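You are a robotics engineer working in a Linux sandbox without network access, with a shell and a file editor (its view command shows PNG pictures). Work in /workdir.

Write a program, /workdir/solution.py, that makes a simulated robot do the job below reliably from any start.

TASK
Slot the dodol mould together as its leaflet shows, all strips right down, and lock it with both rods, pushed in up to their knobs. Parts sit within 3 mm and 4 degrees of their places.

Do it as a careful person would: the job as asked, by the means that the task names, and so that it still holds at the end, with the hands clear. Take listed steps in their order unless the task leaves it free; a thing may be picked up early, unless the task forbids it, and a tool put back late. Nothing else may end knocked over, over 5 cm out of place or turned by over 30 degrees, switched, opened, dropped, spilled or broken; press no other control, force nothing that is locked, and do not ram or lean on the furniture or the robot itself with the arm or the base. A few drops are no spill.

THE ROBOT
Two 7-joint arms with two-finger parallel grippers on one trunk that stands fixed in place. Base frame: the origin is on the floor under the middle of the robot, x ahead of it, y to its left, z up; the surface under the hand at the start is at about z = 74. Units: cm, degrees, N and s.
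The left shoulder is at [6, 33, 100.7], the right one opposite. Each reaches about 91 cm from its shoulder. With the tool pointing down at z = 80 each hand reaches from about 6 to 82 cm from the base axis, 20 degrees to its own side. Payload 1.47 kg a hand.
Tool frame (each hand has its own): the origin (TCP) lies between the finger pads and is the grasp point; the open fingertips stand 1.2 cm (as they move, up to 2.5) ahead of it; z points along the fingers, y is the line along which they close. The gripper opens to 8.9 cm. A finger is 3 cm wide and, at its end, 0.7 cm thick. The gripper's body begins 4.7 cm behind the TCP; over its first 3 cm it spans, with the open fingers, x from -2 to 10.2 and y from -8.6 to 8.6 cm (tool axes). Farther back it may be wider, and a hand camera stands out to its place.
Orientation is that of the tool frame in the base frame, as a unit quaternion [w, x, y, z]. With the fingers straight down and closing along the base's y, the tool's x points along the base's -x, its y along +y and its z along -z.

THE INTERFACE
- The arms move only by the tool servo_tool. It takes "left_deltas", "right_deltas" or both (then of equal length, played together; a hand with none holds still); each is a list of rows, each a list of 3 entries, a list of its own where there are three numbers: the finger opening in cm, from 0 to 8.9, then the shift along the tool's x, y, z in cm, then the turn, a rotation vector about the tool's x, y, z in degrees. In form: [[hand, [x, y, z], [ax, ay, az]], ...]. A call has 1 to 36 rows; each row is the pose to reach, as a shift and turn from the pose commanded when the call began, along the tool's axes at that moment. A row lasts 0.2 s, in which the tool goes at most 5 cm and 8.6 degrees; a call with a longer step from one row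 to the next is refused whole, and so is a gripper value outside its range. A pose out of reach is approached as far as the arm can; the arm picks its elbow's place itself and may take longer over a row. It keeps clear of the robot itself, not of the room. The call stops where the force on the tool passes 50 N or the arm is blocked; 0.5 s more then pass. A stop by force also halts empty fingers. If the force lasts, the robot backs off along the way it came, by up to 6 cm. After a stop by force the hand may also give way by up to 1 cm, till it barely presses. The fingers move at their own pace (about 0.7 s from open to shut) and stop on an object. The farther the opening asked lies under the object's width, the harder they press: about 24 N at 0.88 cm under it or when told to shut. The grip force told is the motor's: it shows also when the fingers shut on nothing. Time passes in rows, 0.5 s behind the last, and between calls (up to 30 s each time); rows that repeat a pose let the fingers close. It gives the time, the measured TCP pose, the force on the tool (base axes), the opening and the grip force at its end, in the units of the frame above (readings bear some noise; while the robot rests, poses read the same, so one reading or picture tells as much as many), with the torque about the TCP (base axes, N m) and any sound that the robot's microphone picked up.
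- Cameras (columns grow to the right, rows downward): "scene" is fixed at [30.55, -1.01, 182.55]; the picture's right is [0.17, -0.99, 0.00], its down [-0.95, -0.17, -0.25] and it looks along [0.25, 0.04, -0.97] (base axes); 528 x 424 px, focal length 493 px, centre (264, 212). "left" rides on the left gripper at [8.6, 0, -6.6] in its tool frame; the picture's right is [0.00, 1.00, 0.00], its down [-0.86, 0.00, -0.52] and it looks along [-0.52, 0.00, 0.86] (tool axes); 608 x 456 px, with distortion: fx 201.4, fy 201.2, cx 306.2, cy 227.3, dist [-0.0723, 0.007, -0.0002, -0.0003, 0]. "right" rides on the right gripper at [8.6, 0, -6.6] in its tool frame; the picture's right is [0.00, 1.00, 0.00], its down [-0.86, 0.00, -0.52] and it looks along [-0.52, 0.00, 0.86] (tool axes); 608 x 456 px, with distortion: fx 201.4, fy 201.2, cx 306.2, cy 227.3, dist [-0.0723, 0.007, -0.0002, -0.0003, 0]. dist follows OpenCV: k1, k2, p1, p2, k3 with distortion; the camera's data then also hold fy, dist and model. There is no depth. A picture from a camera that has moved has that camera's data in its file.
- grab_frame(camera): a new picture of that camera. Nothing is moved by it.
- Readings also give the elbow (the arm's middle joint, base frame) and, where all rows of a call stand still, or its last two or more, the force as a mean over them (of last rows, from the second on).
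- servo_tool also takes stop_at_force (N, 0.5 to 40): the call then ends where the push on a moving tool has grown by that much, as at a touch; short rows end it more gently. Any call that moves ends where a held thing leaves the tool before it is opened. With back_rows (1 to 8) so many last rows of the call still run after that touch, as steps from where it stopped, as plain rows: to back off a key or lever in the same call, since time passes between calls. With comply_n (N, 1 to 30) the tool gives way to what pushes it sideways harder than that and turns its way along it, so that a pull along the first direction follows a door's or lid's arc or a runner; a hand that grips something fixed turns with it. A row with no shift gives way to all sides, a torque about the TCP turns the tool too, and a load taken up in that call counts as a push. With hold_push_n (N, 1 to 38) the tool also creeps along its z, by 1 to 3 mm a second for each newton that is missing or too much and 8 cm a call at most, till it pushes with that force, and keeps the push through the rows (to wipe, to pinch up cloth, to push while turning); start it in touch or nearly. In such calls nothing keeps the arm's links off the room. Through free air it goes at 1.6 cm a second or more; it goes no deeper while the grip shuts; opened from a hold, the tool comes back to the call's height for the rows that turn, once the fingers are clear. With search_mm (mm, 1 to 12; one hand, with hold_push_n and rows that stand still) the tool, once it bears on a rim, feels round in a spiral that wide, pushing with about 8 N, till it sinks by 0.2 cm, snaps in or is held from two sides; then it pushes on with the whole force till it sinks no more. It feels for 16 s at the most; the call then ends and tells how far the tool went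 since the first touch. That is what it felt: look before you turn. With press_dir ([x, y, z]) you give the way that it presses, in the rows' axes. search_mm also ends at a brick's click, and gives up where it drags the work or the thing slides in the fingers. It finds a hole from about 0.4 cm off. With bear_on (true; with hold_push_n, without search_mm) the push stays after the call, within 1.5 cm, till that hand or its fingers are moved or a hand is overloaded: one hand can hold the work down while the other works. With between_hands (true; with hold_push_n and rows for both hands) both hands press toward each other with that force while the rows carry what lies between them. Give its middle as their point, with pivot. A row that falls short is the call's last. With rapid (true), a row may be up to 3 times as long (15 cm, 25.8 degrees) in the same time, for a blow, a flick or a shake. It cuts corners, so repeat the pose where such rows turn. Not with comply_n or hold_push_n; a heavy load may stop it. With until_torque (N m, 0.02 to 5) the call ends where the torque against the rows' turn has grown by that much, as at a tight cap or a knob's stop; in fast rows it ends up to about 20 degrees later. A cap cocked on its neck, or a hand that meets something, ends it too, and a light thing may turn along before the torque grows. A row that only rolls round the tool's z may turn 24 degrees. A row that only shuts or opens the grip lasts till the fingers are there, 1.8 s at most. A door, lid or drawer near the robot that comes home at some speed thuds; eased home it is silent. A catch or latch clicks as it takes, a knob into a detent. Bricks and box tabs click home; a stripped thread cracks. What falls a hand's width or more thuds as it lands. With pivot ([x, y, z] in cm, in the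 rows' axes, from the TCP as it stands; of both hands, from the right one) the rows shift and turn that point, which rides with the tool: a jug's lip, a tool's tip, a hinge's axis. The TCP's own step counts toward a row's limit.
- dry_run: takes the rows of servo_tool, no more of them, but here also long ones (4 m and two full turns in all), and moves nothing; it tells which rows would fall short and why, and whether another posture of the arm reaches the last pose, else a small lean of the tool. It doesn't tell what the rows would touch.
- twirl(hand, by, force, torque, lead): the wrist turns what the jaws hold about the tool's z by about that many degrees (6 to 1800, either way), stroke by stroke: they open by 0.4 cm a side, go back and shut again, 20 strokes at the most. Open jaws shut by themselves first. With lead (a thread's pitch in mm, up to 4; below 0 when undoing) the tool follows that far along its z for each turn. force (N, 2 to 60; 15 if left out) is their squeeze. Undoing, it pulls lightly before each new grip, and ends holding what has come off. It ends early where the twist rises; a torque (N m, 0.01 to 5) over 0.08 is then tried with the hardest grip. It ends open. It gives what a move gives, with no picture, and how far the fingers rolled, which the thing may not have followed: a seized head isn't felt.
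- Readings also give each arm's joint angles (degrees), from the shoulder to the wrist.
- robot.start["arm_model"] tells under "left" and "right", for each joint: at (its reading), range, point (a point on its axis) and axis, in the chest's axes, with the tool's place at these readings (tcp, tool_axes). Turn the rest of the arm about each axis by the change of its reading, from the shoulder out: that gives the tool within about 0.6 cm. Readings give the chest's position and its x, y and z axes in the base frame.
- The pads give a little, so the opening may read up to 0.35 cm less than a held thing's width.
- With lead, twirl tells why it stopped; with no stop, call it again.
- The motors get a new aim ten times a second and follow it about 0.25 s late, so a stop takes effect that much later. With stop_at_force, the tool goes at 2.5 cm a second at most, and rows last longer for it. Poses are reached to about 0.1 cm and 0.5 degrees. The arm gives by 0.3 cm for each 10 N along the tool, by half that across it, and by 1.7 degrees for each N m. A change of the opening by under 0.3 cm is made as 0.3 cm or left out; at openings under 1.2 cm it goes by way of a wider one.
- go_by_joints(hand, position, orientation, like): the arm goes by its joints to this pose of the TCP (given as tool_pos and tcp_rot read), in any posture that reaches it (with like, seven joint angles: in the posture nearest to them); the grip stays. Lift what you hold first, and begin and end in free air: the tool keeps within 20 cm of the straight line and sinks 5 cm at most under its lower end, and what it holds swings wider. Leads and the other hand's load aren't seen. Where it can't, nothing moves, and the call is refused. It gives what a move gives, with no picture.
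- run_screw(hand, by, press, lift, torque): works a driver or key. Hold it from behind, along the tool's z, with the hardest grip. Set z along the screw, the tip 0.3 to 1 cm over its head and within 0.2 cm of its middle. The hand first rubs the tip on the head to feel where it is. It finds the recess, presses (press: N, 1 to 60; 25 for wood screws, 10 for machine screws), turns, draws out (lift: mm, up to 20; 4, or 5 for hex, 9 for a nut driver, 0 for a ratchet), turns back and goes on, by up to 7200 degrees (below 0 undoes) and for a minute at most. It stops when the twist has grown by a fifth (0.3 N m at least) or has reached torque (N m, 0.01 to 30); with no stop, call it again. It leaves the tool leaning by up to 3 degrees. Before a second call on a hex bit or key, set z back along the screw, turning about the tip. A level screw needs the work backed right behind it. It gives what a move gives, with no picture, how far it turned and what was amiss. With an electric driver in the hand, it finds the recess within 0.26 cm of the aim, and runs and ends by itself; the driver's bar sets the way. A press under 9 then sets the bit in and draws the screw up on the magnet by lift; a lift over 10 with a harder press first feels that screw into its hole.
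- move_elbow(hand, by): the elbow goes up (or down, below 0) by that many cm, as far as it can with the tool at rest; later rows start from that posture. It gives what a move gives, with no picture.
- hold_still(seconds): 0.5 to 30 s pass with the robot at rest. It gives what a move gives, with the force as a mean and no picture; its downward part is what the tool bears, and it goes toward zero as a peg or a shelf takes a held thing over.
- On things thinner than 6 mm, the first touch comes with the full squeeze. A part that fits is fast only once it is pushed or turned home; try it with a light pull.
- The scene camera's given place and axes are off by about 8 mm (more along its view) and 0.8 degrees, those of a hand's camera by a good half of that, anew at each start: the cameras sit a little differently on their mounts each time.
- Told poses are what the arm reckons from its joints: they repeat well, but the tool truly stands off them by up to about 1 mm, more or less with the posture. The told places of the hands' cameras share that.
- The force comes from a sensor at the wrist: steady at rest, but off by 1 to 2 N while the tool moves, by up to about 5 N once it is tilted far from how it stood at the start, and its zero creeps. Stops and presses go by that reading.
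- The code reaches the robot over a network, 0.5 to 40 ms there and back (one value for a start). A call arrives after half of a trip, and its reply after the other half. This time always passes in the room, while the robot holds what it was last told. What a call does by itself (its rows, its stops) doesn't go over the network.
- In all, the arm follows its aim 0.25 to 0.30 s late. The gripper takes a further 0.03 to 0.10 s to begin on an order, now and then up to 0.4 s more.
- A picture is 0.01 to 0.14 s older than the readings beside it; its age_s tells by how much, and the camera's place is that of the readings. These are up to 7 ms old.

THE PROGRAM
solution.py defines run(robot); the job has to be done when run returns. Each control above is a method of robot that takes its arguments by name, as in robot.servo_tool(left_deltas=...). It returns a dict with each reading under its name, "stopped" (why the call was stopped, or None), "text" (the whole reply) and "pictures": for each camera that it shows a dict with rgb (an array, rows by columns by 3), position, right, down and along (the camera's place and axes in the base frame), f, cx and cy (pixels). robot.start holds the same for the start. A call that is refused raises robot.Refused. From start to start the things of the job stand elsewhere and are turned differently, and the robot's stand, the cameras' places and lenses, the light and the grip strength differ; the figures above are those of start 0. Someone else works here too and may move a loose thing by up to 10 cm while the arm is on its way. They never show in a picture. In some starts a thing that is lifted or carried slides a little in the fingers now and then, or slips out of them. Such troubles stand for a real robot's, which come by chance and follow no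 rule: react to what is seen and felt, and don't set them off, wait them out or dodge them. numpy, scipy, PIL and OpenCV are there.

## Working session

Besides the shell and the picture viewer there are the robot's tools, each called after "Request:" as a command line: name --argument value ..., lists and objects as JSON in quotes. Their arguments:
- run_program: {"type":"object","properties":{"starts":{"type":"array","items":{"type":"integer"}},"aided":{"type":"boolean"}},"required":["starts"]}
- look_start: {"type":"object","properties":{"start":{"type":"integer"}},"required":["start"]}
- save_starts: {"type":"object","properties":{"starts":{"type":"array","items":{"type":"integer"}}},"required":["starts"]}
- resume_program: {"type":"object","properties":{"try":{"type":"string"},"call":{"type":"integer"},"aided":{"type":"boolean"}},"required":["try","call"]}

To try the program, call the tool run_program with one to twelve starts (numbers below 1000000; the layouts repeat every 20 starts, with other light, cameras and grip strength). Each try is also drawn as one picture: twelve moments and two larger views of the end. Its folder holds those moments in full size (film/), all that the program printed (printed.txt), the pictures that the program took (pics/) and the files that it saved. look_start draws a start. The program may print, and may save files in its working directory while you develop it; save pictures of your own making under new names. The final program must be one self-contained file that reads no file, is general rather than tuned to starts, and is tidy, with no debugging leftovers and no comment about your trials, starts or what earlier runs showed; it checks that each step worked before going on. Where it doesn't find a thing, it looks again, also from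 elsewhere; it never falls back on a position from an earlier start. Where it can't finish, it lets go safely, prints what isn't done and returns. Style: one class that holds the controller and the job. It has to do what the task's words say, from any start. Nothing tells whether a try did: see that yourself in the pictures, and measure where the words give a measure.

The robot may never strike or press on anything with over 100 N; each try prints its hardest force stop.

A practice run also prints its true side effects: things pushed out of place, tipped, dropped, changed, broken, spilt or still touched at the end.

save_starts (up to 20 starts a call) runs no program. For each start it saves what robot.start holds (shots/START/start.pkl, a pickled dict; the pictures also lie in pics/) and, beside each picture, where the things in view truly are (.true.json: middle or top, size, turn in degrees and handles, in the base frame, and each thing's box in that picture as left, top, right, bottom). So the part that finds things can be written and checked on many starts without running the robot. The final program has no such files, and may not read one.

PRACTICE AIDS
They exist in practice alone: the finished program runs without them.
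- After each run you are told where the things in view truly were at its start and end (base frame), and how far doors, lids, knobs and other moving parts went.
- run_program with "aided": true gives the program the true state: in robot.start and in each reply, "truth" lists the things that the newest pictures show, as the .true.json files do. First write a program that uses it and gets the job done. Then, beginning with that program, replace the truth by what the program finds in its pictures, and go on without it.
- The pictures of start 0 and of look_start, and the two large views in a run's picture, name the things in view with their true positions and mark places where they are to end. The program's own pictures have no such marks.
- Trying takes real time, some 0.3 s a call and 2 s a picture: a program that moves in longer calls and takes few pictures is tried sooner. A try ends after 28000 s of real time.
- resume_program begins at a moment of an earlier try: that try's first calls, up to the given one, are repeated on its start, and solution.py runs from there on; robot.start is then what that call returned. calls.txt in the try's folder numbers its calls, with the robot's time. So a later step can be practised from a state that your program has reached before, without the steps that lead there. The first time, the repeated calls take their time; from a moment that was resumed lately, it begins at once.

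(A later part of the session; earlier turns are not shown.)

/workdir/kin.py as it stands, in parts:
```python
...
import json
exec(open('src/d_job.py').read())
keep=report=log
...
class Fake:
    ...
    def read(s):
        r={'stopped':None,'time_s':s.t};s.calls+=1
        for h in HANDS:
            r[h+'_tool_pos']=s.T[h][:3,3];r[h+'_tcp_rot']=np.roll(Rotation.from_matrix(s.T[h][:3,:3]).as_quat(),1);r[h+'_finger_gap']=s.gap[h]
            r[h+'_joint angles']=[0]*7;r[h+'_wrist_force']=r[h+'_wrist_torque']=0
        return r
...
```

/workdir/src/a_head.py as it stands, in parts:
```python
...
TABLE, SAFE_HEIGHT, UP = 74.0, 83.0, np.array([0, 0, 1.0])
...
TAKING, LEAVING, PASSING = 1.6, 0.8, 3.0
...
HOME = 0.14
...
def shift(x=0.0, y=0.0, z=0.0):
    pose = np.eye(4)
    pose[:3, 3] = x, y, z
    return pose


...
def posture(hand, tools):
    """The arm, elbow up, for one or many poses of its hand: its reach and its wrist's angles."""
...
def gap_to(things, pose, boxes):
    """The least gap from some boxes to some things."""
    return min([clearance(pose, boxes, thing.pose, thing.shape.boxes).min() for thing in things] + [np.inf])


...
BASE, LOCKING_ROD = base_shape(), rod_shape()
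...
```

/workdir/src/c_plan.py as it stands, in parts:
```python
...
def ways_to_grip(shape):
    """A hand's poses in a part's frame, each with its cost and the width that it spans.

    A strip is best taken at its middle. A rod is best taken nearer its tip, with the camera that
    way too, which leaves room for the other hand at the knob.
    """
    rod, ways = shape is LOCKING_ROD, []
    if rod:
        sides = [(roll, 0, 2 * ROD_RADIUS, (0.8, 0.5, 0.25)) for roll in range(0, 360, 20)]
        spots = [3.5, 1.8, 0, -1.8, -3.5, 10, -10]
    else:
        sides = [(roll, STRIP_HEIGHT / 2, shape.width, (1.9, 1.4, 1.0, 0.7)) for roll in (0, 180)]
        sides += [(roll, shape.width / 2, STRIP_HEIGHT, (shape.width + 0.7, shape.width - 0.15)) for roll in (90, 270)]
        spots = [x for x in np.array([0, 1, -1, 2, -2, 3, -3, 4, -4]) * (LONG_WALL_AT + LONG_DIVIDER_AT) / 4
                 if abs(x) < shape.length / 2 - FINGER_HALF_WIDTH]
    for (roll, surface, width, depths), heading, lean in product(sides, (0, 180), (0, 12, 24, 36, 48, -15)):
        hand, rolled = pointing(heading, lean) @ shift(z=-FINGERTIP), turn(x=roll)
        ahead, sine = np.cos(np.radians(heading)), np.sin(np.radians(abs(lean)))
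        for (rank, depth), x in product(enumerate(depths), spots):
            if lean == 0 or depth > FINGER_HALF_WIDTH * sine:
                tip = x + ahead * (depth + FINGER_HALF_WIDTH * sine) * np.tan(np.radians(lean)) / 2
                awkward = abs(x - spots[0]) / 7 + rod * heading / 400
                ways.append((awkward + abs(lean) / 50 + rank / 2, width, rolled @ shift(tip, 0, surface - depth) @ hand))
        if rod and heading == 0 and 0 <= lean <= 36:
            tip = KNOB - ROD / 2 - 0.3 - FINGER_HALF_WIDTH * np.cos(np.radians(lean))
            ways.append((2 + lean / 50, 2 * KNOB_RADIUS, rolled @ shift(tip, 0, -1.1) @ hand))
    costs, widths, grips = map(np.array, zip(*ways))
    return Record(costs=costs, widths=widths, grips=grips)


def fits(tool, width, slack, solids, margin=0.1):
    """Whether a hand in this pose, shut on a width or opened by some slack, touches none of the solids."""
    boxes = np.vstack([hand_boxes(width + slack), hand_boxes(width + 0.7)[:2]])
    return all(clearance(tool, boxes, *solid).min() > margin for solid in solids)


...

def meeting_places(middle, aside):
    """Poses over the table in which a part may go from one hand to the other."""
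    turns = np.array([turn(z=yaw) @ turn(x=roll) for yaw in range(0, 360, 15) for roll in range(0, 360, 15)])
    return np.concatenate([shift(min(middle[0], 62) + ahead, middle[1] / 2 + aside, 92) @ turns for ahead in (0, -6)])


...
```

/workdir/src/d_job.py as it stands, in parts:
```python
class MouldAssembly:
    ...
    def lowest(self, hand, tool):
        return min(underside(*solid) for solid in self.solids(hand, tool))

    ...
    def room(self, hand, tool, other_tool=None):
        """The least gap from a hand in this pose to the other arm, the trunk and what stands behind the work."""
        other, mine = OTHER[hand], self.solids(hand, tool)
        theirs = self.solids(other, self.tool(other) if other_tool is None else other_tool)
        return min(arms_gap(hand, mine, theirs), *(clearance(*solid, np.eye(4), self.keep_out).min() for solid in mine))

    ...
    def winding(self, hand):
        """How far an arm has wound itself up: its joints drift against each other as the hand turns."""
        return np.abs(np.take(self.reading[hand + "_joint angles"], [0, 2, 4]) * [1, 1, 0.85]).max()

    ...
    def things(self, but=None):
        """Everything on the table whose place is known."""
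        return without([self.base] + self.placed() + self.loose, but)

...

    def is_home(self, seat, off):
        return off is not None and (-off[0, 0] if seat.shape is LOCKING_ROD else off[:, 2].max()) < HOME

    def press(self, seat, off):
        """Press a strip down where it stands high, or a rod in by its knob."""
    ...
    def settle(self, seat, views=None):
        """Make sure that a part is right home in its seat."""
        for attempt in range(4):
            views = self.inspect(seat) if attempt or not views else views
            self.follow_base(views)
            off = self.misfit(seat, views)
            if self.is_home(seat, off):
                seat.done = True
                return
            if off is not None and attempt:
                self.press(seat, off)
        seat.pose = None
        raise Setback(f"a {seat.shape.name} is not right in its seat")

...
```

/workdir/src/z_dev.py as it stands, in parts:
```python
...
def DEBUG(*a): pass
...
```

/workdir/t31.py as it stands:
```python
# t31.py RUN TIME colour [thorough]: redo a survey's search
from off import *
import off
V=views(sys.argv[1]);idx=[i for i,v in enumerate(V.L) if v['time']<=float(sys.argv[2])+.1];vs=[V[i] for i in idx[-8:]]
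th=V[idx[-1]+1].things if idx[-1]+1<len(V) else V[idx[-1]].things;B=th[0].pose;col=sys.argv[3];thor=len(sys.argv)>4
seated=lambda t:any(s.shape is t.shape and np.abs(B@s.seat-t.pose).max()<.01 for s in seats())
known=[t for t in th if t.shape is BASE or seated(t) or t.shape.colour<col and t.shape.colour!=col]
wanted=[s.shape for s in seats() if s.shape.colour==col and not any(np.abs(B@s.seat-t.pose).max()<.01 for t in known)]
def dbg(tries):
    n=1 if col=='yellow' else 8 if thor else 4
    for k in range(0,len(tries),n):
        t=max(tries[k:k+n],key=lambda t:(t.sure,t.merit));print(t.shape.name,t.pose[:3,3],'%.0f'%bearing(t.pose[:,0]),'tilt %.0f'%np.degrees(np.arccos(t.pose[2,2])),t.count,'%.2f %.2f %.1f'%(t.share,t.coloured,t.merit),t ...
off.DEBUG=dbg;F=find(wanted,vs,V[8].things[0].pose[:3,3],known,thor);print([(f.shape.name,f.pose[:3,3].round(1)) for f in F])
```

```bash
cd /workdir && cat src/[a-y]_*.py | grep -v '#DEV$' > tmp/final.py && wc -l tmp/final.py && awk 'length>120{print FILENAME":"FNR": "length": "$0}' tmp/final.py; python3 -m pyflakes tmp/final.py 2>&1 | head; python3 - <<'E'
import ast,re,collections
src=open('/workdir/tmp/final.py').read();t=ast.parse(src)
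words=collections.Counter(re.findall(r'\w+',src))
for n in ast.walk(t):
    if isinstance(n,ast.FunctionDef):
        if words[n.name]<2: print('unused fn',n.name)
        st={x.id for x in ast.walk(n) if isinstance(x,ast.Name) and isinstance(x.ctx,ast.Store)}|{a.arg for a in n.args.args}
        ld={x.id for x in ast.walk(n) if isinstance(x,ast.Name) and isinstance(x.ctx,ast.Load)}
        if st-ld-{'_'}: print(n.name,st-ld-{'_'})
for n in t.body:
    if isinstance(n,ast.Assign):
        for x in ast.walk(n):
            if isinstance(x,ast.Name) and isinstance(x.ctx,ast.Store) and words[x.id]<2: print('unused const',x.id)
print([l for l in src.splitlines() if re.search(r'\b(log|report|DEBUG|keep)\(',l) and 'np.log' not in l])
E
```

```text
1764 tmp/final.py
tmp/final.py:778: 121:                 ways.append((awkward + abs(lean) / 50 + rank / 2, width, rolled @ shift(tip, 0, surface - depth) @ hand))
tmp/final.py:906: 122:     first, last = (np.r_[arm.wrist, arm.bend, arm.swing, arm.roll] for arm in (posture(hand, start), posture(hand, goal)))
tmp/final.py:1022: 122:             sags, steps = np.array([SAFE_HEIGHT - 1 - self.lowest(hand, pose) for pose in across]), np.arange(len(across))
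tmp/final.py:1026: 124:             if posture(hand, np.array(across)).reach.max() < reach and all(self.room(hand, pose) > needed for pose in path):
tmp/final.py:1045: 121:             if np.linalg.norm(lag[:3]) < 0.7 and np.linalg.norm(lag[3:]) < 1.5 and (attempt or self.winding(hand) < 150):
tmp/final.py:1291: 124:             if np.isfinite(cost) and fits(part @ grips[k], widths[k], LEAVING, [(part, seat.shape.boxes)] + solids, margin):
tmp/final.py:1436: 123:         near = [([other], min(gap_to([other], part.pose, body), 0) - 0.15) for other in self.things(but=part) + self.racks]
tmp/final.py:1442: 123:             if all(gap_to(other, shift(*step) @ part.pose, body) > least for step in steps[::-1] for other, least in near):
python3.13: No module named pyflakes
unused fn __init__
is_home {'self'}
[]
```

```bash
cd /workdir && python3 - <<'E'
def rep(p,a,b):
    s=open(p).read(); assert s.count(a)==1,(p,a,s.count(a)); open(p,'w').write(s.replace(a,b))
c='src/c_plan.py'; d='src/d_job.py'
rep(c,"""                awkward = abs(x - spots[0]) / 7 + rod * heading / 400
                ways.append((awkward + abs(lean) / 50 + rank / 2, width, rolled @ shift(tip, 0, surface - depth) @ hand))
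""","""                cost = abs(x - spots[0]) / 7 + rod * heading / 400 + abs(lean) / 50 + rank / 2
                ways.append((cost, width, rolled @ shift(tip, 0, surface - depth) @ hand))
""")
rep(c,"""    first, last = (np.r_[arm.wrist, arm.bend, arm.swing, arm.roll] for arm in (posture(hand, start), posture(hand, goal)))
""","""    arms = posture(hand, start), posture(hand, goal)
    first, last = (np.r_[arm.wrist, arm.bend, arm.swing, arm.roll] for arm in arms)
""")
rep(d,"""            sags, steps = np.array([SAFE_HEIGHT - 1 - self.lowest(hand, pose) for pose in across]), np.arange(len(across))
            lifts = np.max(sags - 1.5 * np.abs(steps[:, None] - steps), axis=1).clip(0)
""","""            sags = np.array([SAFE_HEIGHT - 1 - self.lowest(hand, pose) for pose in across])
            steps = np.arange(len(across))
            lifts = np.max(sags - 1.5 * np.abs(steps[:, None] - steps), axis=1).clip(0)
""")
rep(d,"""            if posture(hand, np.array(across)).reach.max() < reach and all(self.room(hand, pose) > needed for pose in path):
""","""            within_reach = posture(hand, np.array(across)).reach.max() < reach
            if within_reach and all(self.room(hand, pose) > needed for pose in path):
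""")
rep(d,"""            if np.linalg.norm(lag[:3]) < 0.7 and np.linalg.norm(lag[3:]) < 1.5 and (attempt or self.winding(hand) < 150):
""","""            arrived = np.linalg.norm(lag[:3]) < 0.7 and np.linalg.norm(lag[3:]) < 1.5
            if arrived and (attempt or self.winding(hand) < 150):
""")
rep(d,"""            if np.isfinite(cost) and fits(part @ grips[k], widths[k], LEAVING, [(part, seat.shape.boxes)] + solids, margin):
""","""            around = [(part, seat.shape.boxes)] + solids
            if np.isfinite(cost) and fits(part @ grips[k], widths[k], LEAVING, around, margin):
""")
rep(d,"""        near = [([other], min(gap_to([other], part.pose, body), 0) - 0.15) for other in self.things(but=part) + self.racks]
""","""        limits = [([other], min(gap_to([other], part.pose, body), 0) - 0.15)
                  for other in self.things(but=part) + self.racks]
""")
rep(d,"""            if all(gap_to(other, shift(*step) @ part.pose, body) > least for step in steps[::-1] for other, least in near):
""","""            if all(gap_to(other, shift(*step) @ part.pose, body) > least
                   for step in steps[::-1] for other, least in limits):
""")
rep(d,"""    def is_home(self, seat, off):
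        return off is not None and (-off[0, 0] if seat.shape is LOCKING_ROD else off[:, 2].max()) < HOME

""","")
s=open(d).read().replace("self.is_home(","is_home(");open(d,'w').write(s)
rep(c,"""def meeting_places(""",'''def is_home(seat, off):
    """Whether a part whose ends lie so far off their places is right down, or a rod right in."""
    return off is not None and (-off[0, 0] if seat.shape is LOCKING_ROD else off[:, 2].max()) < HOME


def meeting_places(''')
E
./build.sh && cat src/[a-y]_*.py | grep -v '#DEV$' | awk 'length>120' ; python3 kin.py 0 1214 | cut -c1-200; rm -rf tmp/src_ctx7a; cp -r src tmp/src_ctx7a
```

```text
1875 solution.py
0 [55.  8.] -6 cpu20 t661 calls277 n12 gap4.5 L(0,0) DRAG[-0.  1.] 0s L(2,0)>R(-5,0)[30,60] L(0,0) L(0,0) L(0,0) R(0,0) L(0,0) R(0,0) R(0,0) L(4,0)>R(-14,12)[0,12] L(4,0)>R(-14,12)[0,12]
     ['s1 Setback: a long wall had to be drawn into the open'] []
1214 [68. 11.] -2 cpu15 t626 calls261 n12 gap5.2 DRAW L(-0,12) L(0,0) L(0,0) L(0,0) L(-1,24) R(0,0) L(-5,12) R(-5,12) R(-0,12) L(4,0)>R(-14,12)[0,12] L(4,0)>R(-14,12)[0,12]
     ['s0 Setback: the base had to be drawn within reach'] []
```

Request:
run_program --starts '[80,90,91,93,84,88]' --aided false

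```text
start 80: the program ran to its end; ended at 964 s after 499 calls; force stops 0; side effects: none; picture: runs/035_start80/film.png
truly, at the start (base frame, cm): mould base middle [55.4, 7.8, 77.5], turned -96.0 degrees; long divider middle [54.1, 48.4, 76.9], turned -2.0 degrees; long mould wall middle [54.9, 53.0, 74.5], turned 1.0 degrees; long mould wall middle [53.8, 39.4, 76.9], turned -2.0 degrees; long divider middle [53.7, 35.4, 76.9], turned -2.0 degrees; short divider middle [53.6, -13.1, 76.9], turned 6.0 degrees; short mould wall middle [54.1, -17.7, 76.9], turned 6.0 degrees; short divider middle [54.6, -22.2, 76.9], turned 6.0 degrees; short mould wall middle [55.1, -26.8, 76.9], turned 6.0 degrees; short divider middle [55.7, -31.4, 76.9], turned 6.0 degrees; locking rod middle [53.6, 31.1, 75.6], turned 178.0 degrees; locking rod middle [53.5, 27.4, 75.6], turned 178.0 degrees; mould strip board middle [54.6, -22.2, 75.1], turned -84.0 degrees; mould rod board middle [53.8, 37.9, 75.1], turned -92.0 degrees
truly, at the end (base frame, cm): mould base middle [55.4, 7.8, 77.5], turned -96.0 degrees; long divider middle [57.6, 7.6, 77.5], turned -96.0 degrees; long mould wall middle [48.4, 8.5, 77.5], turned -96.0 degrees; long mould wall middle [62.3, 7.1, 77.5], turned -96.0 degrees; long divider middle [53.1, 8.1, 77.5], turned -96.0 degrees; short divider middle [55.9, 12.3, 77.5], turned -6.0 degrees; short mould wall middle [56.4, 17.0, 77.5], turned -6.0 degrees; short divider middle [54.9, 3.4, 77.5], turned -6.0 degrees; short mould wall middle [54.5, -1.4, 77.5], turned -6.0 degrees; short divider middle [55.4, 7.9, 77.5], turned -6.0 degrees; locking rod middle [62.3, 6.0, 79.6], turned -96.0 degrees; locking rod middle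 [48.3, 7.4, 79.6], turned -96.0 degrees; mould rod board middle [53.8, 37.9, 75.1], turned -92.0 degrees; stirrer pan middle [73.0, -51.5, 77.6], turned -90.0 degrees; mould strip board middle [54.6, -22.2, 75.1], turned -84.0 degrees; gear arm middle [61.5, -80.9, 78.6], turned -90.0 degrees
Setback: a long wall had to be drawn into the open
Setback: a short wall slipped out of the fingers
The mould is slotted together and locked.

start 90: the program ran to its end; ended at 1086 s after 553 calls; force stops 0; side effects: none; picture: runs/035_start90/film.png
truly, at the start (base frame, cm): mould base middle [67.2, 3.2, 77.5], turned -86.0 degrees; long divider middle [63.3, 44.2, 76.9], turned 3.0 degrees; long mould wall middle [57.7, 47.7, 74.5], turned 3.0 degrees; long mould wall middle [63.7, 35.2, 76.9], turned 3.0 degrees; long divider middle [63.9, 31.2, 76.9], turned 3.0 degrees; short divider middle [62.0, -17.7, 76.9], turned -3.0 degrees; short mould wall middle [61.8, -22.3, 76.9], turned -3.0 degrees; short divider middle [61.6, -26.9, 76.9], turned -3.0 degrees; short mould wall middle [61.4, -31.5, 76.9], turned -3.0 degrees; short divider middle [61.1, -36.1, 76.9], turned -3.0 degrees; locking rod middle [64.1, 26.9, 75.6], turned -177.0 degrees; locking rod middle [64.3, 23.2, 75.6], turned -177.0 degrees; mould strip board middle [61.6, -26.9, 75.1], turned -93.0 degrees; mould rod board middle [63.8, 33.7, 75.1], turned -87.0 degrees
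truly, at the end (base frame, cm): mould base middle [67.3, 3.3, 77.5], turned -86.0 degrees; long divider middle [65.1, 3.2, 77.5], turned -86.0 degrees; long mould wall middle [60.3, 2.8, 77.5], turned 94.0 degrees; long mould wall middle [74.3, 3.8, 77.5], turned 94.0 degrees; long divider middle [69.5, 3.5, 77.5], turned -86.0 degrees; short divider middle [67.3, 3.4, 77.5], turned 4.0 degrees; short mould wall middle [68.0, -5.9, 77.5], turned 4.0 degrees; short divider middle [67.6, -1.1, 77.5], turned 4.0 degrees; short mould wall middle [66.6, 12.6, 77.5], turned -176.0 degrees; short divider middle [67.0, 7.9, 77.5], turned -176.0 degrees; locking rod middle [74.3, 2.7, 79.6], turned -86.0 degrees; locking rod middle [60.4, 1.7, 79.6], turned -86.0 degrees; mould rod board middle [63.8, 33.7, 75.1], turned -87.0 degrees; mould strip board middle [61.6, -26.8, 75.1], turned -93.0 degrees; stirrer pan middle [83.0, -56.5, 77.6], turned -90.0 degrees; blue syrup pan middle [84.0, 63.0, 77.7], turned 0.0 degrees
Setback: a long wall had to be drawn into the open
Setback: a long wall slipped out of the fingers
Setback: the rod does not go in
The mould is slotted together and locked.

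start 91: the program ran to its end; ended at 987 s after 527 calls; force stops 0; side effects: none; picture: runs/035_start91/film.png
truly, at the start (base frame, cm): mould base middle [49.2, 8.8, 77.5], turned -86.0 degrees; long divider middle [44.2, 48.7, 76.9], turned 0.0 degrees; long mould wall middle [46.4, 52.1, 75.7], turned 3.0 degrees; long mould wall middle [44.3, 39.7, 76.9], turned 0.0 degrees; long divider middle [44.3, 35.7, 76.9], turned 0.0 degrees; short divider middle [44.9, -13.5, 76.9], turned 11.0 degrees; short mould wall middle [45.8, -18.0, 76.9], turned 11.0 degrees; short divider middle [46.7, -22.5, 76.9], turned 11.0 degrees; short mould wall middle [33.9, -25.6, 74.5], turned -78.0 degrees; short divider middle [48.5, -31.5, 76.9], turned 11.0 degrees; locking rod middle [44.4, 31.4, 75.6], turned -180.0 degrees; locking rod middle [44.4, 27.7, 75.6], turned -180.0 degrees; mould strip board middle [46.7, -22.5, 75.1], turned -79.0 degrees; mould rod board middle [44.3, 38.2, 75.1], turned -89.0 degrees
truly, at the end (base frame, cm): mould base middle [49.3, 8.9, 77.5], turned -86.0 degrees; long divider middle [51.5, 9.1, 77.5], turned -86.0 degrees; long mould wall middle [56.3, 9.5, 77.5], turned -86.0 degrees; long mould wall middle [42.3, 8.5, 77.5], turned -86.0 degrees; long divider middle [47.1, 8.8, 77.5], turned -86.0 degrees; short divider middle [49.0, 13.4, 77.5], turned 4.0 degrees; short mould wall middle [48.7, 18.2, 77.5], turned 4.0 degrees; short divider middle [49.3, 8.9, 77.5], turned 4.0 degrees; short mould wall middle [50.0, -0.2, 77.5], turned 4.0 degrees; short divider middle [49.6, 4.5, 77.5], turned 4.0 degrees; locking rod middle [42.4, 7.3, 79.6], turned -86.0 degrees; locking rod middle [56.3,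 8.3, 79.6], turned -86.0 degrees; stirrer pan middle [68.0, -51.5, 77.6], turned -90.0 degrees; mould rod board middle [44.3, 38.2, 75.1], turned -90.0 degrees; blue syrup pan middle [69.0, 68.0, 77.7], turned 0.0 degrees; mould strip board middle [46.7, -22.5, 75.1], turned -79.0 degrees
truly, parts that move: green gift box right outer wall turns from 90 (shut) to 0 (open) degrees: -0 at the start, -0 to -0 on the way, -0 at the end
Setback: a short wall had to be drawn into the open
Setback: a rod slipped out of the fingers
Setback: a rod slipped out of the fingers
The mould is slotted together and locked.

start 93: the program ran to its end; ended at 794 s after 434 calls; force stops 0; side effects: none; picture: runs/035_start93/film.png
truly, at the start (base frame, cm): mould base middle [70.4, -2.0, 77.5], turned -84.0 degrees; long divider middle [64.5, 39.2, 76.9], turned -2.0 degrees; long mould wall middle [64.4, 34.7, 76.9], turned -2.0 degrees; long mould wall middle [64.3, 30.2, 76.9], turned -2.0 degrees; long divider middle [64.2, 26.2, 76.9], turned -2.0 degrees; short divider middle [68.6, -24.0, 76.9], turned -2.0 degrees; short mould wall middle [55.3, -30.5, 74.9], turned -87.0 degrees; short divider middle [68.3, -33.2, 76.9], turned -2.0 degrees; short mould wall middle [68.2, -37.8, 76.9], turned -2.0 degrees; short divider middle [68.1, -42.4, 76.9], turned -2.0 degrees; locking rod middle [64.1, 21.9, 75.6], turned 178.0 degrees; locking rod middle [64.0, 18.2, 75.6], turned 178.0 degrees; mould strip board middle [68.3, -33.2, 75.1], turned -92.0 degrees; mould rod board middle [64.2, 28.7, 75.1], turned -92.0 degrees
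truly, at the end (base frame, cm): mould base middle [70.4, -2.0, 77.5], turned -84.0 degrees; long divider middle [72.6, -1.7, 77.5], turned -84.0 degrees; long mould wall middle [63.5, -2.8, 77.5], turned -84.0 degrees; long mould wall middle [77.4, -1.2, 77.5], turned -84.0 degrees; long divider middle [68.2, -2.2, 77.5], turned 96.0 degrees; short divider middle [69.9, 2.5, 77.5], turned 6.0 degrees; short mould wall middle [71.4, -11.2, 77.5], turned 6.0 degrees; short divider middle [70.4, -1.9, 77.5], turned 6.0 degrees; short mould wall middle [69.4, 7.2, 77.5], turned 6.0 degrees; short divider middle [70.9, -6.4, 77.5], turned 6.0 degrees; locking rod middle [77.5, -2.4, 79.6], turned -84.0 degrees; locking rod middle [63.6, -3.9, 79.6], turned -84.0 degrees; mould strip board middle [68.3, -33.2, 75.1], turned -92.0 degrees; mould rod board middle [64.3, 28.8, 75.1], turned -92.0 degrees; blue syrup pan middle [89.0, 58.0, 77.7], turned 0.0 degrees; stirrer pan middle [88.0, -61.5, 77.6], turned -90.0 degrees
The mould is slotted together and locked.

start 84: the program ran to its end; ended at 747 s after 407 calls; force stops 0; side effects: none; picture: runs/035_start84/film.png
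truly, at the start (base frame, cm): mould base middle [65.2, -1.4, 77.5], turned -89.0 degrees; long divider middle [64.2, 38.0, 76.9], turned -1.0 degrees; long mould wall middle [64.2, 33.5, 76.9], turned -1.0 degrees; long mould wall middle [64.1, 29.0, 76.9], turned -1.0 degrees; long divider middle [64.1, 25.0, 76.9], turned -1.0 degrees; short divider middle [63.6, -22.8, 76.9], turned -1.0 degrees; short mould wall middle [55.1, -17.6, 74.5], turned -180.0 degrees; short divider middle [63.5, -32.0, 76.9], turned -1.0 degrees; short mould wall middle [58.6, -47.5, 75.7], turned 5.0 degrees; short divider middle [63.4, -41.2, 76.9], turned -1.0 degrees; locking rod middle [64.1, 20.7, 75.6], turned 179.0 degrees; locking rod middle [64.1, 17.0, 75.6], turned 179.0 degrees; mould rod board middle [64.1, 27.5, 75.1], turned -91.0 degrees; mould strip board middle [63.5, -32.0, 75.1], turned -91.0 degrees
truly, at the end (base frame, cm): mould base middle [65.1, -1.2, 77.5], turned -90.0 degrees; long divider middle [62.8, -1.2, 77.5], turned -90.0 degrees; long mould wall middle [72.1, -1.1, 77.5], turned 90.0 degrees; long mould wall middle [58.1, -1.2, 77.5], turned -90.0 degrees; long divider middle [67.3, -1.2, 77.5], turned -90.0 degrees; short divider middle [65.1, 3.3, 77.5], turned 0.0 degrees; short mould wall middle [65.1, -10.4, 77.5], turned 0.0 degrees; short divider middle [65.1, -1.1, 77.5], turned 0.0 degrees; short mould wall middle [65.1, 8.1, 77.5], turned 0.0 degrees; short divider middle [65.1, -5.6, 77.5], turned 0.0 degrees; locking rod middle [72.0, -2.3, 79.6], turned -90.0 degrees; locking rod middle [58.1, -2.4, 79.6], turned -90.0 degrees; mould strip board middle [63.5, -32.0, 75.1], turned -91.0 degrees; mould rod board middle [64.1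, 27.6, 75.1], turned -90.0 degrees; blue syrup pan middle [84.0, 58.0, 77.7], turned 0.0 degrees; stirrer pan middle [83.0, -61.5, 77.6], turned -90.0 degrees
The mould is slotted together and locked.

start 88: the program ran to its end; ended at 1164 s after 583 calls; force stops 0; side effects: none; picture: runs/035_start88/film.png
truly, at the start (base frame, cm): mould base middle [68.5, -1.9, 77.5], turned -86.0 degrees; long divider middle [68.6, 38.8, 76.9], turned 4.0 degrees; long mould wall middle [68.9, 34.3, 76.9], turned 4.0 degrees; long mould wall middle [69.1, 29.8, 76.9], turned 4.0 degrees; long divider middle [69.4, 25.8, 76.9], turned 4.0 degrees; short divider middle [67.9, -23.6, 76.9], turned 0.0 degrees; short mould wall middle [61.5, -48.4, 75.7], turned -25.0 degrees; short divider middle [67.9, -32.8, 76.9], turned 0.0 degrees; short mould wall middle [67.9, -37.4, 76.9], turned 0.0 degrees; short divider middle [67.9, -42.0, 76.9], turned 0.0 degrees; locking rod middle [69.7, 21.5, 75.6], turned -176.0 degrees; locking rod middle [69.9, 17.8, 75.6], turned -176.0 degrees
truly, at the end (base frame, cm): mould base middle [68.5, -1.8, 77.5], turned -86.0 degrees; long divider middle [66.2, -2.0, 77.5], turned -86.0 degrees; long mould wall middle [75.5, -1.4, 77.5], turned -86.0 degrees; long mould wall middle [61.5, -2.3, 77.5], turned -86.0 degrees; long divider middle [70.7, -1.7, 77.5], turned -86.0 degrees; short divider middle [68.8, -6.4, 77.5], turned 4.0 degrees; short mould wall middle [69.1, -11.1, 77.5], turned 4.0 degrees; short divider middle [68.5, -1.8, 77.5], turned 4.0 degrees; short mould wall middle [67.8, 7.4, 77.5], turned 4.0 degrees; short divider middle [68.2, 2.6, 77.5], turned 4.0 degrees; locking rod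 middle [75.5, -2.5, 79.6], turned -86.0 degrees; locking rod middle [61.6, -3.5, 79.6], turned -87.0 degrees; mould strip board middle [67.9, -32.7, 75.1], turned -90.0 degrees; mould rod board middle [69.2, 28.3, 75.1], turned -87.0 degrees; stirrer pan middle [88.0, -61.5, 77.6], turned -90.0 degrees; blue syrup pan middle [89.0, 58.0, 77.7], turned 0.0 degrees
Setback: no hand gets at the long divider
Setback: the right hand was held up on its way
Setback: the left arm did not reach its pose
Setback: the left arm did not reach its pose
Setback: the left arm did not reach its pose
The mould is slotted together and locked.
```

```bash
cd /workdir; grep -n SETBACK runs/035_start88/log.txt; grep -v -E 'pic |view ' runs/035_start88/log.txt | awk '$1>100 && $1<560' | grep -v survey | cut -c1-190 | head -120
```

```text
152:252.2 SETBACK no hand gets at the long divider
275:425.8 SETBACK the right hand was held up on its way
539:845.4 SETBACK the left arm did not reach its pose
564:908.0 SETBACK the left arm did not reach its pose
591:970.4 SETBACK the left arm did not reach its pose
103.8    relocate long wall 94 0.73 0.95 [ 0.03  0.06  0.02  0.45 -0.05 -0.13]
109.0    relocate long wall 162 0.70 0.94 [-0.02 -0.    0.    0.88  0.15 -0.1 ]
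109.0    grip miss [-0.06  0.06  0.    0.78  0.06  0.16] False [68.87 34.36 79.3 ]
111.2    shut 0.99 [-0.1, 0.5, 0.2] [-0.07, -0.03, 0.0]
112.3    lifted 0.99 [0.1, -0.2, -0.3] [-0.1, 0.0, -0.2]
112.3 HANDOVER left [ 56.    -1.2   92.   -59.64   7.85 -13.6 ] [  6.96  -1.3    0.   -90.    -0.    -0.  ]
121.3    sight 142 0.68 0.97 [ 0.03  0.08  0.02 -0.57 -0.03  0.35]
127.0    relocate long wall 192 0.67 0.98 [-0.   -0.05 -0.02 -2.15  0.06 -0.08]
127.0    grip miss [ 0.07 -0.01  0.07 -2.15  0.07  0.09] False [62.56 -3.54 93.06]
128.1    astray right [-0.06 -0.   -0.16 -0.    0.01 -0.12] None [-0.5, 1.1, 0.0] 6.4
129.5    shut 3.41 [-0.3, 0.7, -0.2] [-0.08, -0.12, -0.08]
131.9    handed 3.41 [-0.3, 1.0, -0.3] [-0.13, -0.09, -0.05]
131.9 HANDOVER right [ 62.    -1.2   92.   -43.95  11.78 -28.43] [ -0.46   0.     1.82 171.19  -0.    55.62]
141.9    sight 125 0.62 0.99 [-0.07  0.01 -0.02 -0.52 -0.25 -0.44]
147.6    relocate long wall 167 0.60 0.99 [-0.02  0.01  0.   -1.06 -0.01  0.19]
147.6    grip miss [ 0.03  0.01 -0.05 -0.88 -0.15 -1.08] False [62.23  0.17 93.18]
150.0    shut 1.03 [-1.5, -0.5, 1.0] [0.1, -0.12, -0.06]
152.7    handed 0.99 [-0.4, 0.3, -0.2] [-0.02, 0.01, 0.09]
163.5    base 517 0.58 [0.02 0.   0.05 0.14 0.01 0.29]
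163.5    sight 126 0.77 0.97 [-0.03  0.01  0.05  0.63  0.13  0.34]
167.3    base 442 0.54 [ 0.02 -0.06  0.06  0.13 -0.02  0.09]
167.3    sight 117 0.73 0.98 [ 0.02 -0.02 -0.01 -0.08 -0.02  0.07]
167.3    line up [-0.06 -0.01 -0.11  0.05  0.31 -0.05]
171.3    lowered -0.00 [-2.4, 1.7, 2.4] [-0.18, 0.03, 0.07]
174.9    base 520 0.56 [ 0.    0.02  0.03  0.09 -0.01 -0.11]
174.9    misfit 231 0.66 0.99 [-0.04 -0.03  0.   -0.04 -0.05 -0.02]
174.9 PICK long wall [69.09 29.8  76.99] left [  0.    0.    2.3 180.    0.    0. ] 1.6
180.5    relocate long wall 94 0.69 0.96 [ 0.01  0.03 -0.02  0.15 -0.04 -0.07]
185.8    relocate long wall 159 0.68 0.98 [-0.    0.01  0.11  0.08 -0.08  0.02]
185.8    grip miss [-0.09  0.01 -0.11  0.16  0.02  0.11] False [69.18 29.85 79.27]
188.0    shut 0.99 [-0.3, 0.0, -0.1] [-0.01, -0.06, 0.0]
189.2    lifted 0.99 [0.2, 0.0, -0.6] [0.2, -0.1, 0.1]
206.4    base 444 0.49 [ 0.12 -0.12  0.03 -0.01 -0.07 -0.2 ]
206.4    sight 167 0.73 0.95 [ 0.16  0.11 -0.13  0.35 -0.09 -0.11]
210.3    base 308 0.51 [-0.04  0.22 -0.01 -0.07 -0.05  0.17]
210.3    sight 168 0.69 0.97 [-0.22 -0.04 -0.   -0.08  0.16  0.38]
210.3    line up [-0.    0.03 -0.08 -0.3   0.16  0.24]
214.4    astray left [-0.02 -0.08 -0.15 -0.22  0.01 -0.02] None [-2.3, 1.2, 4.1] 0.99
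214.4    lowered 0.02 [-2.3, 1.2, 4.1] [-0.01, -0.03, -0.07]
217.2    astray left [-0.01  0.07  0.28  0.    0.    0.  ] None [0.0, 0.5, 0.0] 1.85
218.4    base 583 0.53 [ 0.05 -0.03 -0.06 -0.05 -0.05 -0.23]
218.4    misfit 244 0.71 0.98 [ 0.01 -0.04 -0.01  0.01  0.01  0.01]
218.4 PICK long divider [69.35 25.82 77.01] left [ -0.28   0.     2.25 179.01  -0.    18.82] 1.6
225.6    relocate long divider 73 0.83 0.98 [-0.02 -0.01  0.01 -0.35 -0.16 -0.06]
230.9    astray left [ 0.07  0.04 -0.16  0.39 -0.02  0.05] None [-0.1, 0.4, -0.2] 2.09
230.9    relocate long divider 124 0.69 0.87 [-0.01  0.04 -0.   -0.3   0.1   0.21]
230.9    grip miss [-0.08 -0.09  0.16 -0.64 -0.08 -0.32] False [69.08 25.76 79.44]
233.1    shut 0.53 [0.0, 0.4, 0.0] [-0.09, -0.02, -0.02]
234.2    lifted 0.53 [-0.3, 0.4, -0.6] [-0.1, 0.4, -0.3]
240.4    base 446 0.51 [-0.13  0.05 -0.03 -0.01 -0.01  0.07]
240.4    sight 124 0.77 0.94 [-0.07  0.04 -0.12 -0.3  -0.12 -0.07]
244.1    base 434 0.50 [-0.01 -0.   -0.03 -0.01 -0.02 -0.1 ]
244.1    sight 120 0.79 0.89 [ 0.   -0.03  0.02  0.08  0.03 -0.1 ]
244.1    line up [-0.07 -0.    0.13  0.59 -0.29  0.16]
248.1    astray left [ 0.02 -0.01 -0.29  0.35 -0.01  0.18] None [-0.5, 0.5, 3.8] 0.53
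248.1    lowered -0.03 [-0.5, 0.5, 3.8] [0.18, 0.06, 0.01]
251.0    astray left [-0.05  0.04  0.18 -0.01  0.49 -0.09] None [-0.3, 0.7, -0.2] 1.28
252.2    base 600 0.51 [ 0.05 -0.01 -0.07 -0.02 -0.01 -0.04]
252.2    misfit 192 0.79 0.96 [-0.05  0.02 -0.02 -0.05  0.02 -0.01]
252.2 DRAG long divider [ 86.62 -13.59  78.23] [-2.4  -0.14  0.  ]
252.2 SETBACK no hand gets at the long divider
283.6    astray left [ 0.16  0.   -0.16  0.33 -0.27 -0.17] None [-0.3, 0.6, 0.1] 8.89
299.2    astray right [-0.04 -0.03  0.2   0.26 -0.02  0.01] None [-0.8, 1.2, 0.0] 8.89
299.2    misfit 436 0.18 0.00 [ 0.12  0.01 -0.11  0.12  0.27  0.38]
299.2    misfit 236 0.23 0.33 [0.29 0.1  0.2  0.29 0.09 0.13]
299.2    misfit 235 0.27 0.42 [ 0.16 -0.11  0.05  0.16 -0.15  0.07]
299.2    misfit 303 0.15 0.02 [-0.1   0.02  0.07 -0.1  -0.06  0.01]
299.2    misfit 321 0.17 0.02 [-0.   -0.02  0.01 -0.   -0.02  0.01]
299.2    misfit 308 0.17 0.03 [-0.07 -0.22  0.44 -0.07 -0.14  0.41]
299.2    misfit 242 0.00 0.00 [ 0.71  0.12 -0.33  0.71  0.12 -0.4 ]
299.2    misfit 288 0.00 0.00 [ 0.68 -0.09 -0.32  0.68 -0.01 -0.38]
299.2 PICK long divider [68.52 38.8  76.98] left [  0.    0.    2.3 180.    0.    0. ] 1.6
333.5    relocate long divider 70 0.84 0.97 [ 0.01  0.01  0.02 -0.04 -0.02 -0.13]
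338.7    relocate long divider 119 0.84 0.87 [ 0.    0.    0.02 -0.04 -0.05  0.02]
338.7    grip miss [ 0.08  0.   -0.05  0.21  0.01 -0.32] False [68.45 38.81 79.26]
339.8    astray left [-0.07  0.   -0.01 -0.26  0.15  0.62] None [0.4, 0.3, 0.3] 2.09
340.9    shut 0.48 [0.1, 0.6, 0.2] [-0.1, 0.01, -0.01]
342.1    lifted 0.48 [0.9, 0.4, 0.2] [0.4, 0.4, 0.4]
346.8    astray left [ 0.05 -0.21  0.01 -0.08 -0.18 -0.23] None [0.6, 1.1, 0.1] 0.48
356.4    base 426 0.51 [ 0.12  0.04 -0.05 -0.02 -0.02 -0.02]
356.4    sight 133 0.72 0.93 [-0.08  0.08 -0.12  0.02 -0.06  0.02]
360.2    base 351 0.51 [-0.03  0.02 -0.04 -0.01 -0.03  0.09]
360.2    sight 120 0.72 0.88 [ 0.   -0.01 -0.01  0.15 -0.12 -0.01]
360.2    line up [ 0.03 -0.01 -0.07  0.01 -0.07  0.17]
364.2    lowered -0.03 [-0.6, 0.9, 3.4] [0.0, 0.1, -0.02]
367.9    base 558 0.50 [ 0.04 -0.03 -0.07 -0.07 -0.03 -0.08]
367.9    misfit 194 0.72 0.94 [-0.   -0.03  0.   -0.    0.02  0.  ]
367.9 PICK short wall [ 67.87 -37.32  76.96] right [ -4.64   0.     2.8  180.     0.     0.  ] 1.6
367.9 UNWIND right [35.2, -0.1, 10.1, 138.3, -78.2, 30.9, 111.9]
375.6    unwound [-0.1, 5.6, -16.9, 108.3, 1.7, 66.3, -17.4]
378.1    relocate short wall 36 0.74 1.00 [ 0.02  0.02 -0.04  0.18  0.13 -0.22]
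383.3    relocate short wall 68 0.77 0.99 [ 0.07  0.   -0.16  0.93  2.18 -0.03]
383.3    grip miss [ 0.25  0.1  -0.03  0.96 -2.1  -0.02] False [ 63.18 -37.22  79.72]
385.5    shut 0.99 [0.2, 0.0, 0.3] [0.01, 0.03, 0.02]
386.6    lifted 0.99 [0.2, -0.1, -0.2] [0.1, -0.3, 0.5]
395.0    astray right [-0.25 -0.11  0.05 -0.08 -0.04 -0.15] None [0.2, -0.2, -0.5] 0.99
399.3    base 491 0.66 [-0.07 -0.03  0.09  0.03  0.03  0.07]
399.3    sight 108 0.72 0.99 [-0.07  0.03  0.17 -1.04 -2.15 -0.21]
402.1    base 371 0.68 [ 0.01  0.01  0.13 -0.01  0.02 -0.01]
402.1    sight 97 0.74 0.98 [-0.    0.   -0.08 -0.34 -0.    0.08]
402.1    line up [ 0.03  0.04 -0.01 -0.24  0.02 -0.02]
406.0    astray right [-0.01 -0.05 -1.4   0.08  0.56  0.23] stopped in row 13 (right hand): the force on the tool changed by as much as was asked; the commanded pose now lies on the row's li
406.0    lowered 1.17 [-1.0, 0.0, -0.4] [-0.01, 0.02, 0.0]
407.8    astray right [ 0.02  0.02 -0.03  0.13 -0.69 -0.31] None [0.3, -0.6, 0.0] 0.99
407.8    base 366 0.66 [-0.03 -0.02  0.06  0.03  0.03 -0.  ]
407.8    sight 99 0.74 0.98 [ 0.02 -0.04  0.21  0.29 -1.25 -0.18]
407.8    line up [ 0.03 -0.    0.18  0.41 -0.56  0.15]
409.4    base 357 0.68 [ 0.04  0.04  0.13  0.03  0.02 -0.02]
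409.4    sight 97 0.75 0.98 [-0.02  0.04 -0.05  0.2   0.06  0.07]
409.4    line up [-0.03 -0.03 -0.03  0.05 -0.14  0.25]
413.8    astray right [-0.08 -0.07 -0.7  -0.27  0.31  0.18] stopped in row 14 (right hand): the force on the tool changed by as much as was asked; the commanded pose now lies on the row's li
413.8    lowered 0.48 [-1.9, -1.1, 0.0] [0.0, 0.1, 0.0]
414.9    astray right [ 0.16  0.04 -0.09  0.21 -0.37 -0.27] None [0.3, -0.1, -0.1] 0.99
415.6    base 368 0.65 [-0.05 -0.01  0.1   0.04  0.02 -0.08]
415.6    sight 104 0.73 0.97 [ 0.04  0.01  0.39  0.58 -3.85 -0.14]
415.6    line up [ 0.01 -0.07  0.38  0.52 -4.1  -0.16]
417.3    base 337 0.64 [ 0.05 -0.03  0.    0.03  0.02  0.03]
417.3    sight 95 0.74 0.98 [ 0.03 -0.03  0.14 -0.19 -0.17  0.17]
417.3    line up [-0.07 -0.04  0.07 -0.23 -0.34 -0.09]
422.4    astray right [-0.05  0.03 -0.29 -0.03  0.06  0.12] None [0.1, -0.9, 4.0] 0.99
```

```bash
cd /workdir && grep survey runs/035_start88/log.txt | head -14 | cut -c1-150; sed -n 268,280p runs/035_start88/log.txt | grep -v -E 'pic |view '| cut -c1-250; echo ...; sed -n 520,620p runs/035_start88/log.txt | grep -v -E 'pic |view |survey|misfit' | cut -c1-200; python3 t31.py 035_start88 $(grep survey runs/035_start88/log.txt | head -1 | awk '{print $1}') white
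```

```text
 72.1   survey base [68.51 -1.8  74.  ] yaw 4.3 tilt 0 share 0.00 
 72.1   survey long wall [68.8  34.27 76.98] yaw 3.6 tilt 0 share 0.62 
 72.1   survey long wall [69.09 29.8  76.99] yaw 3.6 tilt 0 share 0.64 
 72.1   survey short wall [ 61.54 -48.3   75.7 ] yaw 155.5 tilt 0 share 0.66 
 72.1   survey short wall [ 67.87 -37.3   76.95] yaw -0.1 tilt 0 share 0.67 
 72.1   survey long divider [ 86.62 -13.59  78.23] yaw 93.4 tilt 69 share 0.37 
 72.1   survey long divider [69.35 25.82 77.01] yaw 3.6 tilt 0 share 0.66 
 72.1   survey short divider [ 67.86 -41.91  76.97] yaw -0.1 tilt 0 share 0.72 
 72.1   survey short divider [ 67.88 -32.71  76.98] yaw -0.1 tilt 0 share 0.65 
 72.1   survey short divider [ 67.88 -23.51  77.01] yaw -0.1 tilt 0 share 0.63 
 72.1   survey rod [69.7  21.54 75.74] yaw 3.7 tilt 0 share 0.59 
 72.1   survey rod [69.95 17.87 75.94] yaw 3.6 tilt 1 share 0.55 
299.2   survey base [68.51 -1.81 74.  ] yaw 4.2 tilt 0 share 0.00 
299.2   survey long wall [75.51 -1.29 77.5 ] yaw 94.2 tilt 0 share 0.00 
417.3    sight 95 0.74 0.98 [ 0.03 -0.03  0.14 -0.19 -0.17  0.17]
417.3    line up [-0.07 -0.04  0.07 -0.23 -0.34 -0.09]
422.4    astray right [-0.05  0.03 -0.29 -0.03  0.06  0.12] None [0.1, -0.9, 4.0] 0.99
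422.4    lowered 0.17 [0.1, -0.9, 4.0] [0.03, 0.22, 0.02]
425.1    astray right [-0.09  0.07  1.83 -0.    0.23  0.11] None [0.7, -0.2, 0.5] 1.8
425.8    astray right [-0.19  0.03  1.52  0.11  0.35  0.11] None [0.3, -0.7, 0.2] 1.8
425.8 SETBACK the right hand was held up on its way
431.1    astray left [-0.17  0.    0.12 -0.23  0.11 -0.34] None [0.2, 0.5, 0.1] 8.89
431.9    astray right [-0.09  0.1   3.07 -0.    0.12  0.  ] None [-0.1, -0.3, 0.2] 1.8
436.5    astray right [ 0.19  0.04 -0.01  0.    0.11  0.  ] None [0.1, -0.2, 0.0] 1.8
440.3    astray left [-0.15  0.01  0.13  0.2  -0.07  0.26] None [0.4, 0.5, -0.1] 8.89
...
805.8    base 411 0.70 [ 0.04  0.05 -0.   -0.01 -0.03 -0.09]
805.8    sight 181 0.69 0.99 [ 0.08 -0.1   0.02  0.   -0.1  -0.27]
810.8    astray left [ 0.51  0.09  0.89  0.24 -0.08 -0.27] None [0.6, 0.9, -0.2] 8.89
810.8 UNWIND left [80.0, 41.1, -16.7, 86.7, -45.6, 45.2, 100.0]
815.6    astray left [-0.09  0.    0.21 -0.42 -0.16 -0.08] None [0.9, 0.7, -0.1] 8.89
818.9    unwound [-7.6, 5.3, -8.9, 108.5, 0.9, 66.3, -17.0]
823.7    astray left [ 0.18  0.04  0.19  0.34 -0.07 -0.4 ] None [1.0, 0.8, 0.1] 8.89
825.0    astray left [ 0.14 -1.65  0.16  1.22 -0.95  1.25] None [0.9, 0.9, 0.0] 8.89
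825.0 UNWIND left [51.8, 39.1, 22.0, 88.9, -69.2, 59.9, 107.8]
829.8    astray left [ 0.12  0.08 -0.1   0.    0.37  0.28] None [0.9, 0.6, 0.1] 8.89
832.3    unwound [-7.4, 5.3, -9.3, 108.6, 1.2, 66.1, -17.1]
837.1    astray left [-0.15 -0.02  0.15  0.43 -0.21 -0.07] None [1.3, 0.9, -0.3] 8.89
838.2    astray left [ 0.09 -1.75  0.08  1.15 -1.06  1.72] None [1.2, 0.8, -0.1] 8.89
838.2 UNWIND left [51.8, 38.8, 22.0, 89.4, -69.2, 59.7, 107.5]
843.0    astray left [-0.14 -0.03  0.16 -0.35  0.06 -0.3 ] None [0.9, 0.6, 0.4] 8.89
845.4    unwound [-7.6, 5.4, -9.0, 108.5, 0.8, 66.3, -17.1]
845.4 SETBACK the left arm did not reach its pose
855.3    astray left [ 0.26 -0.03 -0.08  0.11  0.06  0.01] None [1.1, 1.0, 0.2] 8.89
866.8    base 450 0.67 [-0.01  0.03  0.02 -0.1  -0.01  0.05]
866.8    sight 175 0.70 0.99 [-0.03  0.04 -0.11 -0.    0.29 -0.17]
871.7    astray left [ 0.7   0.05  0.93  0.07  0.13 -0.47] None [1.1, 0.5, 0.4] 8.89
871.7 UNWIND left [71.2, 40.3, -4.8, 85.6, -54.3, 49.4, 103.8]
877.3    astray left [-0.    0.11  0.14 -0.03 -0.06  0.23] None [0.7, 0.6, 0.1] 8.89
881.3    unwound [-4.8, 5.3, -11.9, 108.6, 1.0, 66.1, -17.0]
886.0    astray left [ 0.2   0.02 -0.15 -0.06 -0.09 -0.05] None [1.1, 0.8, 0.3] 8.89
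887.2    astray left [ 0.11 -1.94  0.14  1.73 -1.42  1.21] None [0.8, 0.6, -0.1] 8.89
887.2 UNWIND left [51.3, 39.2, 22.7, 88.7, -68.9, 60.6, 107.4]
892.1    astray left [ 0.2  -0.06  0.03 -0.1   0.53  0.22] None [0.3, 0.4, 0.4] 8.89
894.6    unwound [-6.3, 5.7, -10.3, 108.0, 0.8, 66.7, -16.8]
899.5    astray left [ 0.16  0.08 -0.12 -0.25  0.34 -0.14] None [0.8, 1.0, 0.3] 8.89
900.8    astray left [ 0.15 -1.87  0.17  1.58 -1.21  1.27] None [0.5, 0.9, 0.4] 8.89
900.8 UNWIND left [50.8, 39.4, 23.3, 88.7, -69.6, 60.7, 107.6]
908.0    unwound [-6.7, 5.2, -9.9, 108.7, 0.9, 65.9, -17.1]
908.0 SETBACK the left arm did not reach its pose
921.3    astray left [ 0.13  0.09 -0.18  0.14 -0.34 -0.19] None [0.9, 1.0, 0.1] 8.89
930.5    base 409 0.68 [ 0.06  0.08 -0.01 -0.02 -0.02  0.05]
930.5    KNOB offset 1.0 0.9395795365174587 0.4952659384510339
930.5    sight 179 0.69 0.99 [-0.   -0.16 -0.08 -0.    0.19 -0.11]
935.6    astray left [ 0.61  0.    0.99 -0.23  0.03 -0.34] None [0.8, 0.3, 0.2] 8.89
935.6 UNWIND left [69.7, 39.8, -2.9, 86.4, -55.9, 49.3, 104.5]
940.4    astray left [-0.06 -0.03 -0.18 -0.04  0.11 -0.15] None [0.5, 1.0, -0.3] 8.89
943.6    unwound [-4.4, 5.5, -12.3, 108.4, 1.0, 66.4, -17.0]
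948.5    astray left [ 0.17  0.05 -0.17 -0.01  0.18 -0.38] None [0.5, 1.1, 0.1] 8.89
949.9    astray left [ 0.15 -1.79  0.22  1.55 -0.95  1.64] None [0.6, 1.2, -0.2] 8.89
949.9 UNWIND left [51.5, 39.2, 22.4, 88.9, -69.4, 60.4, 107.5]
954.6    astray left [ 0.03  0.04  0.3  -0.32 -0.27  0.15] None [0.7, 1.0, 0.1] 8.89
957.1    unwound [-8.5, 5.2, -8.1, 108.7, 0.7, 65.9, -16.6]
961.9    astray left [-0.16 -0.04 -0.32 -0.18 -0.28  0.34] None [0.4, 0.8, -0.3] 8.89
963.2    astray left [ 0.2  -1.78  0.15  1.46 -1.21  0.98] None [0.8, 1.1, -0.3] 8.89
963.2 UNWIND left [51.0, 39.2, 23.1, 88.9, -69.5, 60.5, 108.0]
968.0    astray left [ 0.1  -0.03 -0.16 -0.05  0.36  0.19] None [0.3, 0.9, -0.3] 8.89
970.4    unwound [-6.4, 5.3, -10.1, 108.5, 0.7, 66.3, -16.5]
970.4 SETBACK the left arm did not reach its pose
973.1 LAY DOWN right 2.412940311196465
982.7    astray right [ 0.19 -0.09 -0.14  0.14 -0.23  0.13] None [-0.7, 0.8, -0.1] 1.47
990.0    astray right [ 0.2   0.06 -0.24 -0.   -0.    0.  ] stopped in row 9 (right hand): the force on the tool changed by as much as was asked; the commanded pose now lies on the row's line, as far 
1028.5 PICK rod [ 66.17 -24.39  76.65] right [-13.85   0.     1.4  180.     0.     0.  ] 1.6
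1038.1    relocate rod 48 0.81 0.99 [-0.    0.01 -0.   -0.   -0.01  0.08]
1043.2    relocate rod 90 0.79 0.97 [ 0.   -0.02 -0.03  0.   -0.14 -0.02]
long divider [69.35 25.82 77.01] 4 tilt 0 607 0.66 0.99 8.5 True under 75.3
long divider [68.51 38.78 77.  ] 4 tilt 0 482 0.61 0.99 6.3 True under 75.3
long divider [ 65.6  -32.71  76.99] -0 tilt 179 486 0.44 0.75 1.9 True under 75.2
long divider [ 65.63 -23.51  77.01] -0 tilt 180 477 0.50 0.84 3.2 True under 75.3
long divider [ 65.62 -41.9   76.96] -0 tilt 180 395 0.49 0.77 2.3 True under 75.2
long divider [ 86.21 -11.82  78.73] 94 tilt 68 413 0.36 0.85 9.3 True under 76.6
short divider [ 67.88 -32.71  76.98] -0 tilt 0 380 0.65 1.00 6.3 True under 75.2
short divider [ 67.86 -41.91  76.97] -0 tilt 0 304 0.72 1.00 7.0 True under 75.3
short divider [ 67.89 -23.51  77.01] -0 tilt 0 422 0.63 1.00 6.3 True under 75.3
short divider [71.59 25.96 77.01] 4 tilt 180 498 0.60 0.97 5.0 True under 75.3
short divider [66.26 38.63 77.  ] 4 tilt 180 397 0.53 0.97 3.5 True under 75.3
short divider [65.42 25.57 77.02] 4 tilt 0 437 0.41 0.81 1.7 True under 75.3
[('long divider', array([ 86.2, -11.8,  78.7])), ('long divider', array([69.4, 25.8, 77. ])), ('short divider', array([ 67.9, -41.9,  77. ])), ('short divider', array([ 67.9, -32.7,  77. ])), ('short divider', array([ 67.9, -23.5,  77. ]))]
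```

```bash
cd /workdir && cat sv.py; cat t15.py
```

```text
# sv.py RUN:TIME ... -> two best survey views (before TIME) of each, with overlays
from off import *
ims=[]
for a in sys.argv[1:]:
    run,t,*rest=a.split(':');V=views(run);idx=[i for i,v in enumerate(V.L) if v['time']<=float(t)+.1]
    for k in map(int,(rest[0] if rest else '0,4').split(',')):
        i=idx[-8:][k];v=V[i];th=V[min(idx[-1]+1,len(V)-1)].things;print(run,i,v.hand);ims.append(draw(v,th,sc=1))
while len(ims)%2: ims.append(ims[0]*0)
cv2.imwrite('tmp/a.png',np.vstack([np.hstack(ims[i:i+2]) for i in range(0,len(ims),2)]))
from off import *
V=views(sys.argv[1]);ims=[]
for i in map(int,sys.argv[2:]):
    v=V[i];print(i,v.hand,'tool',v.hands[0][0][:3,3],v.hands[0][0][:3,2],'t',v.d['time'])
    ims.append(draw(v,v.held+v.things,sc=1))
while len(ims)%2: ims.append(ims[0]*0)
cv2.imwrite('tmp/a.png',np.vstack([np.hstack(ims[i:i+2]) for i in range(0,len(ims),2)]))
```

```bash
cd /workdir && python3 sv.py 035_start88:72.1:0,1,4,5
```

```text
035_start88 7 left
035_start88 8 left
035_start88 11 right
035_start88 12 right
```

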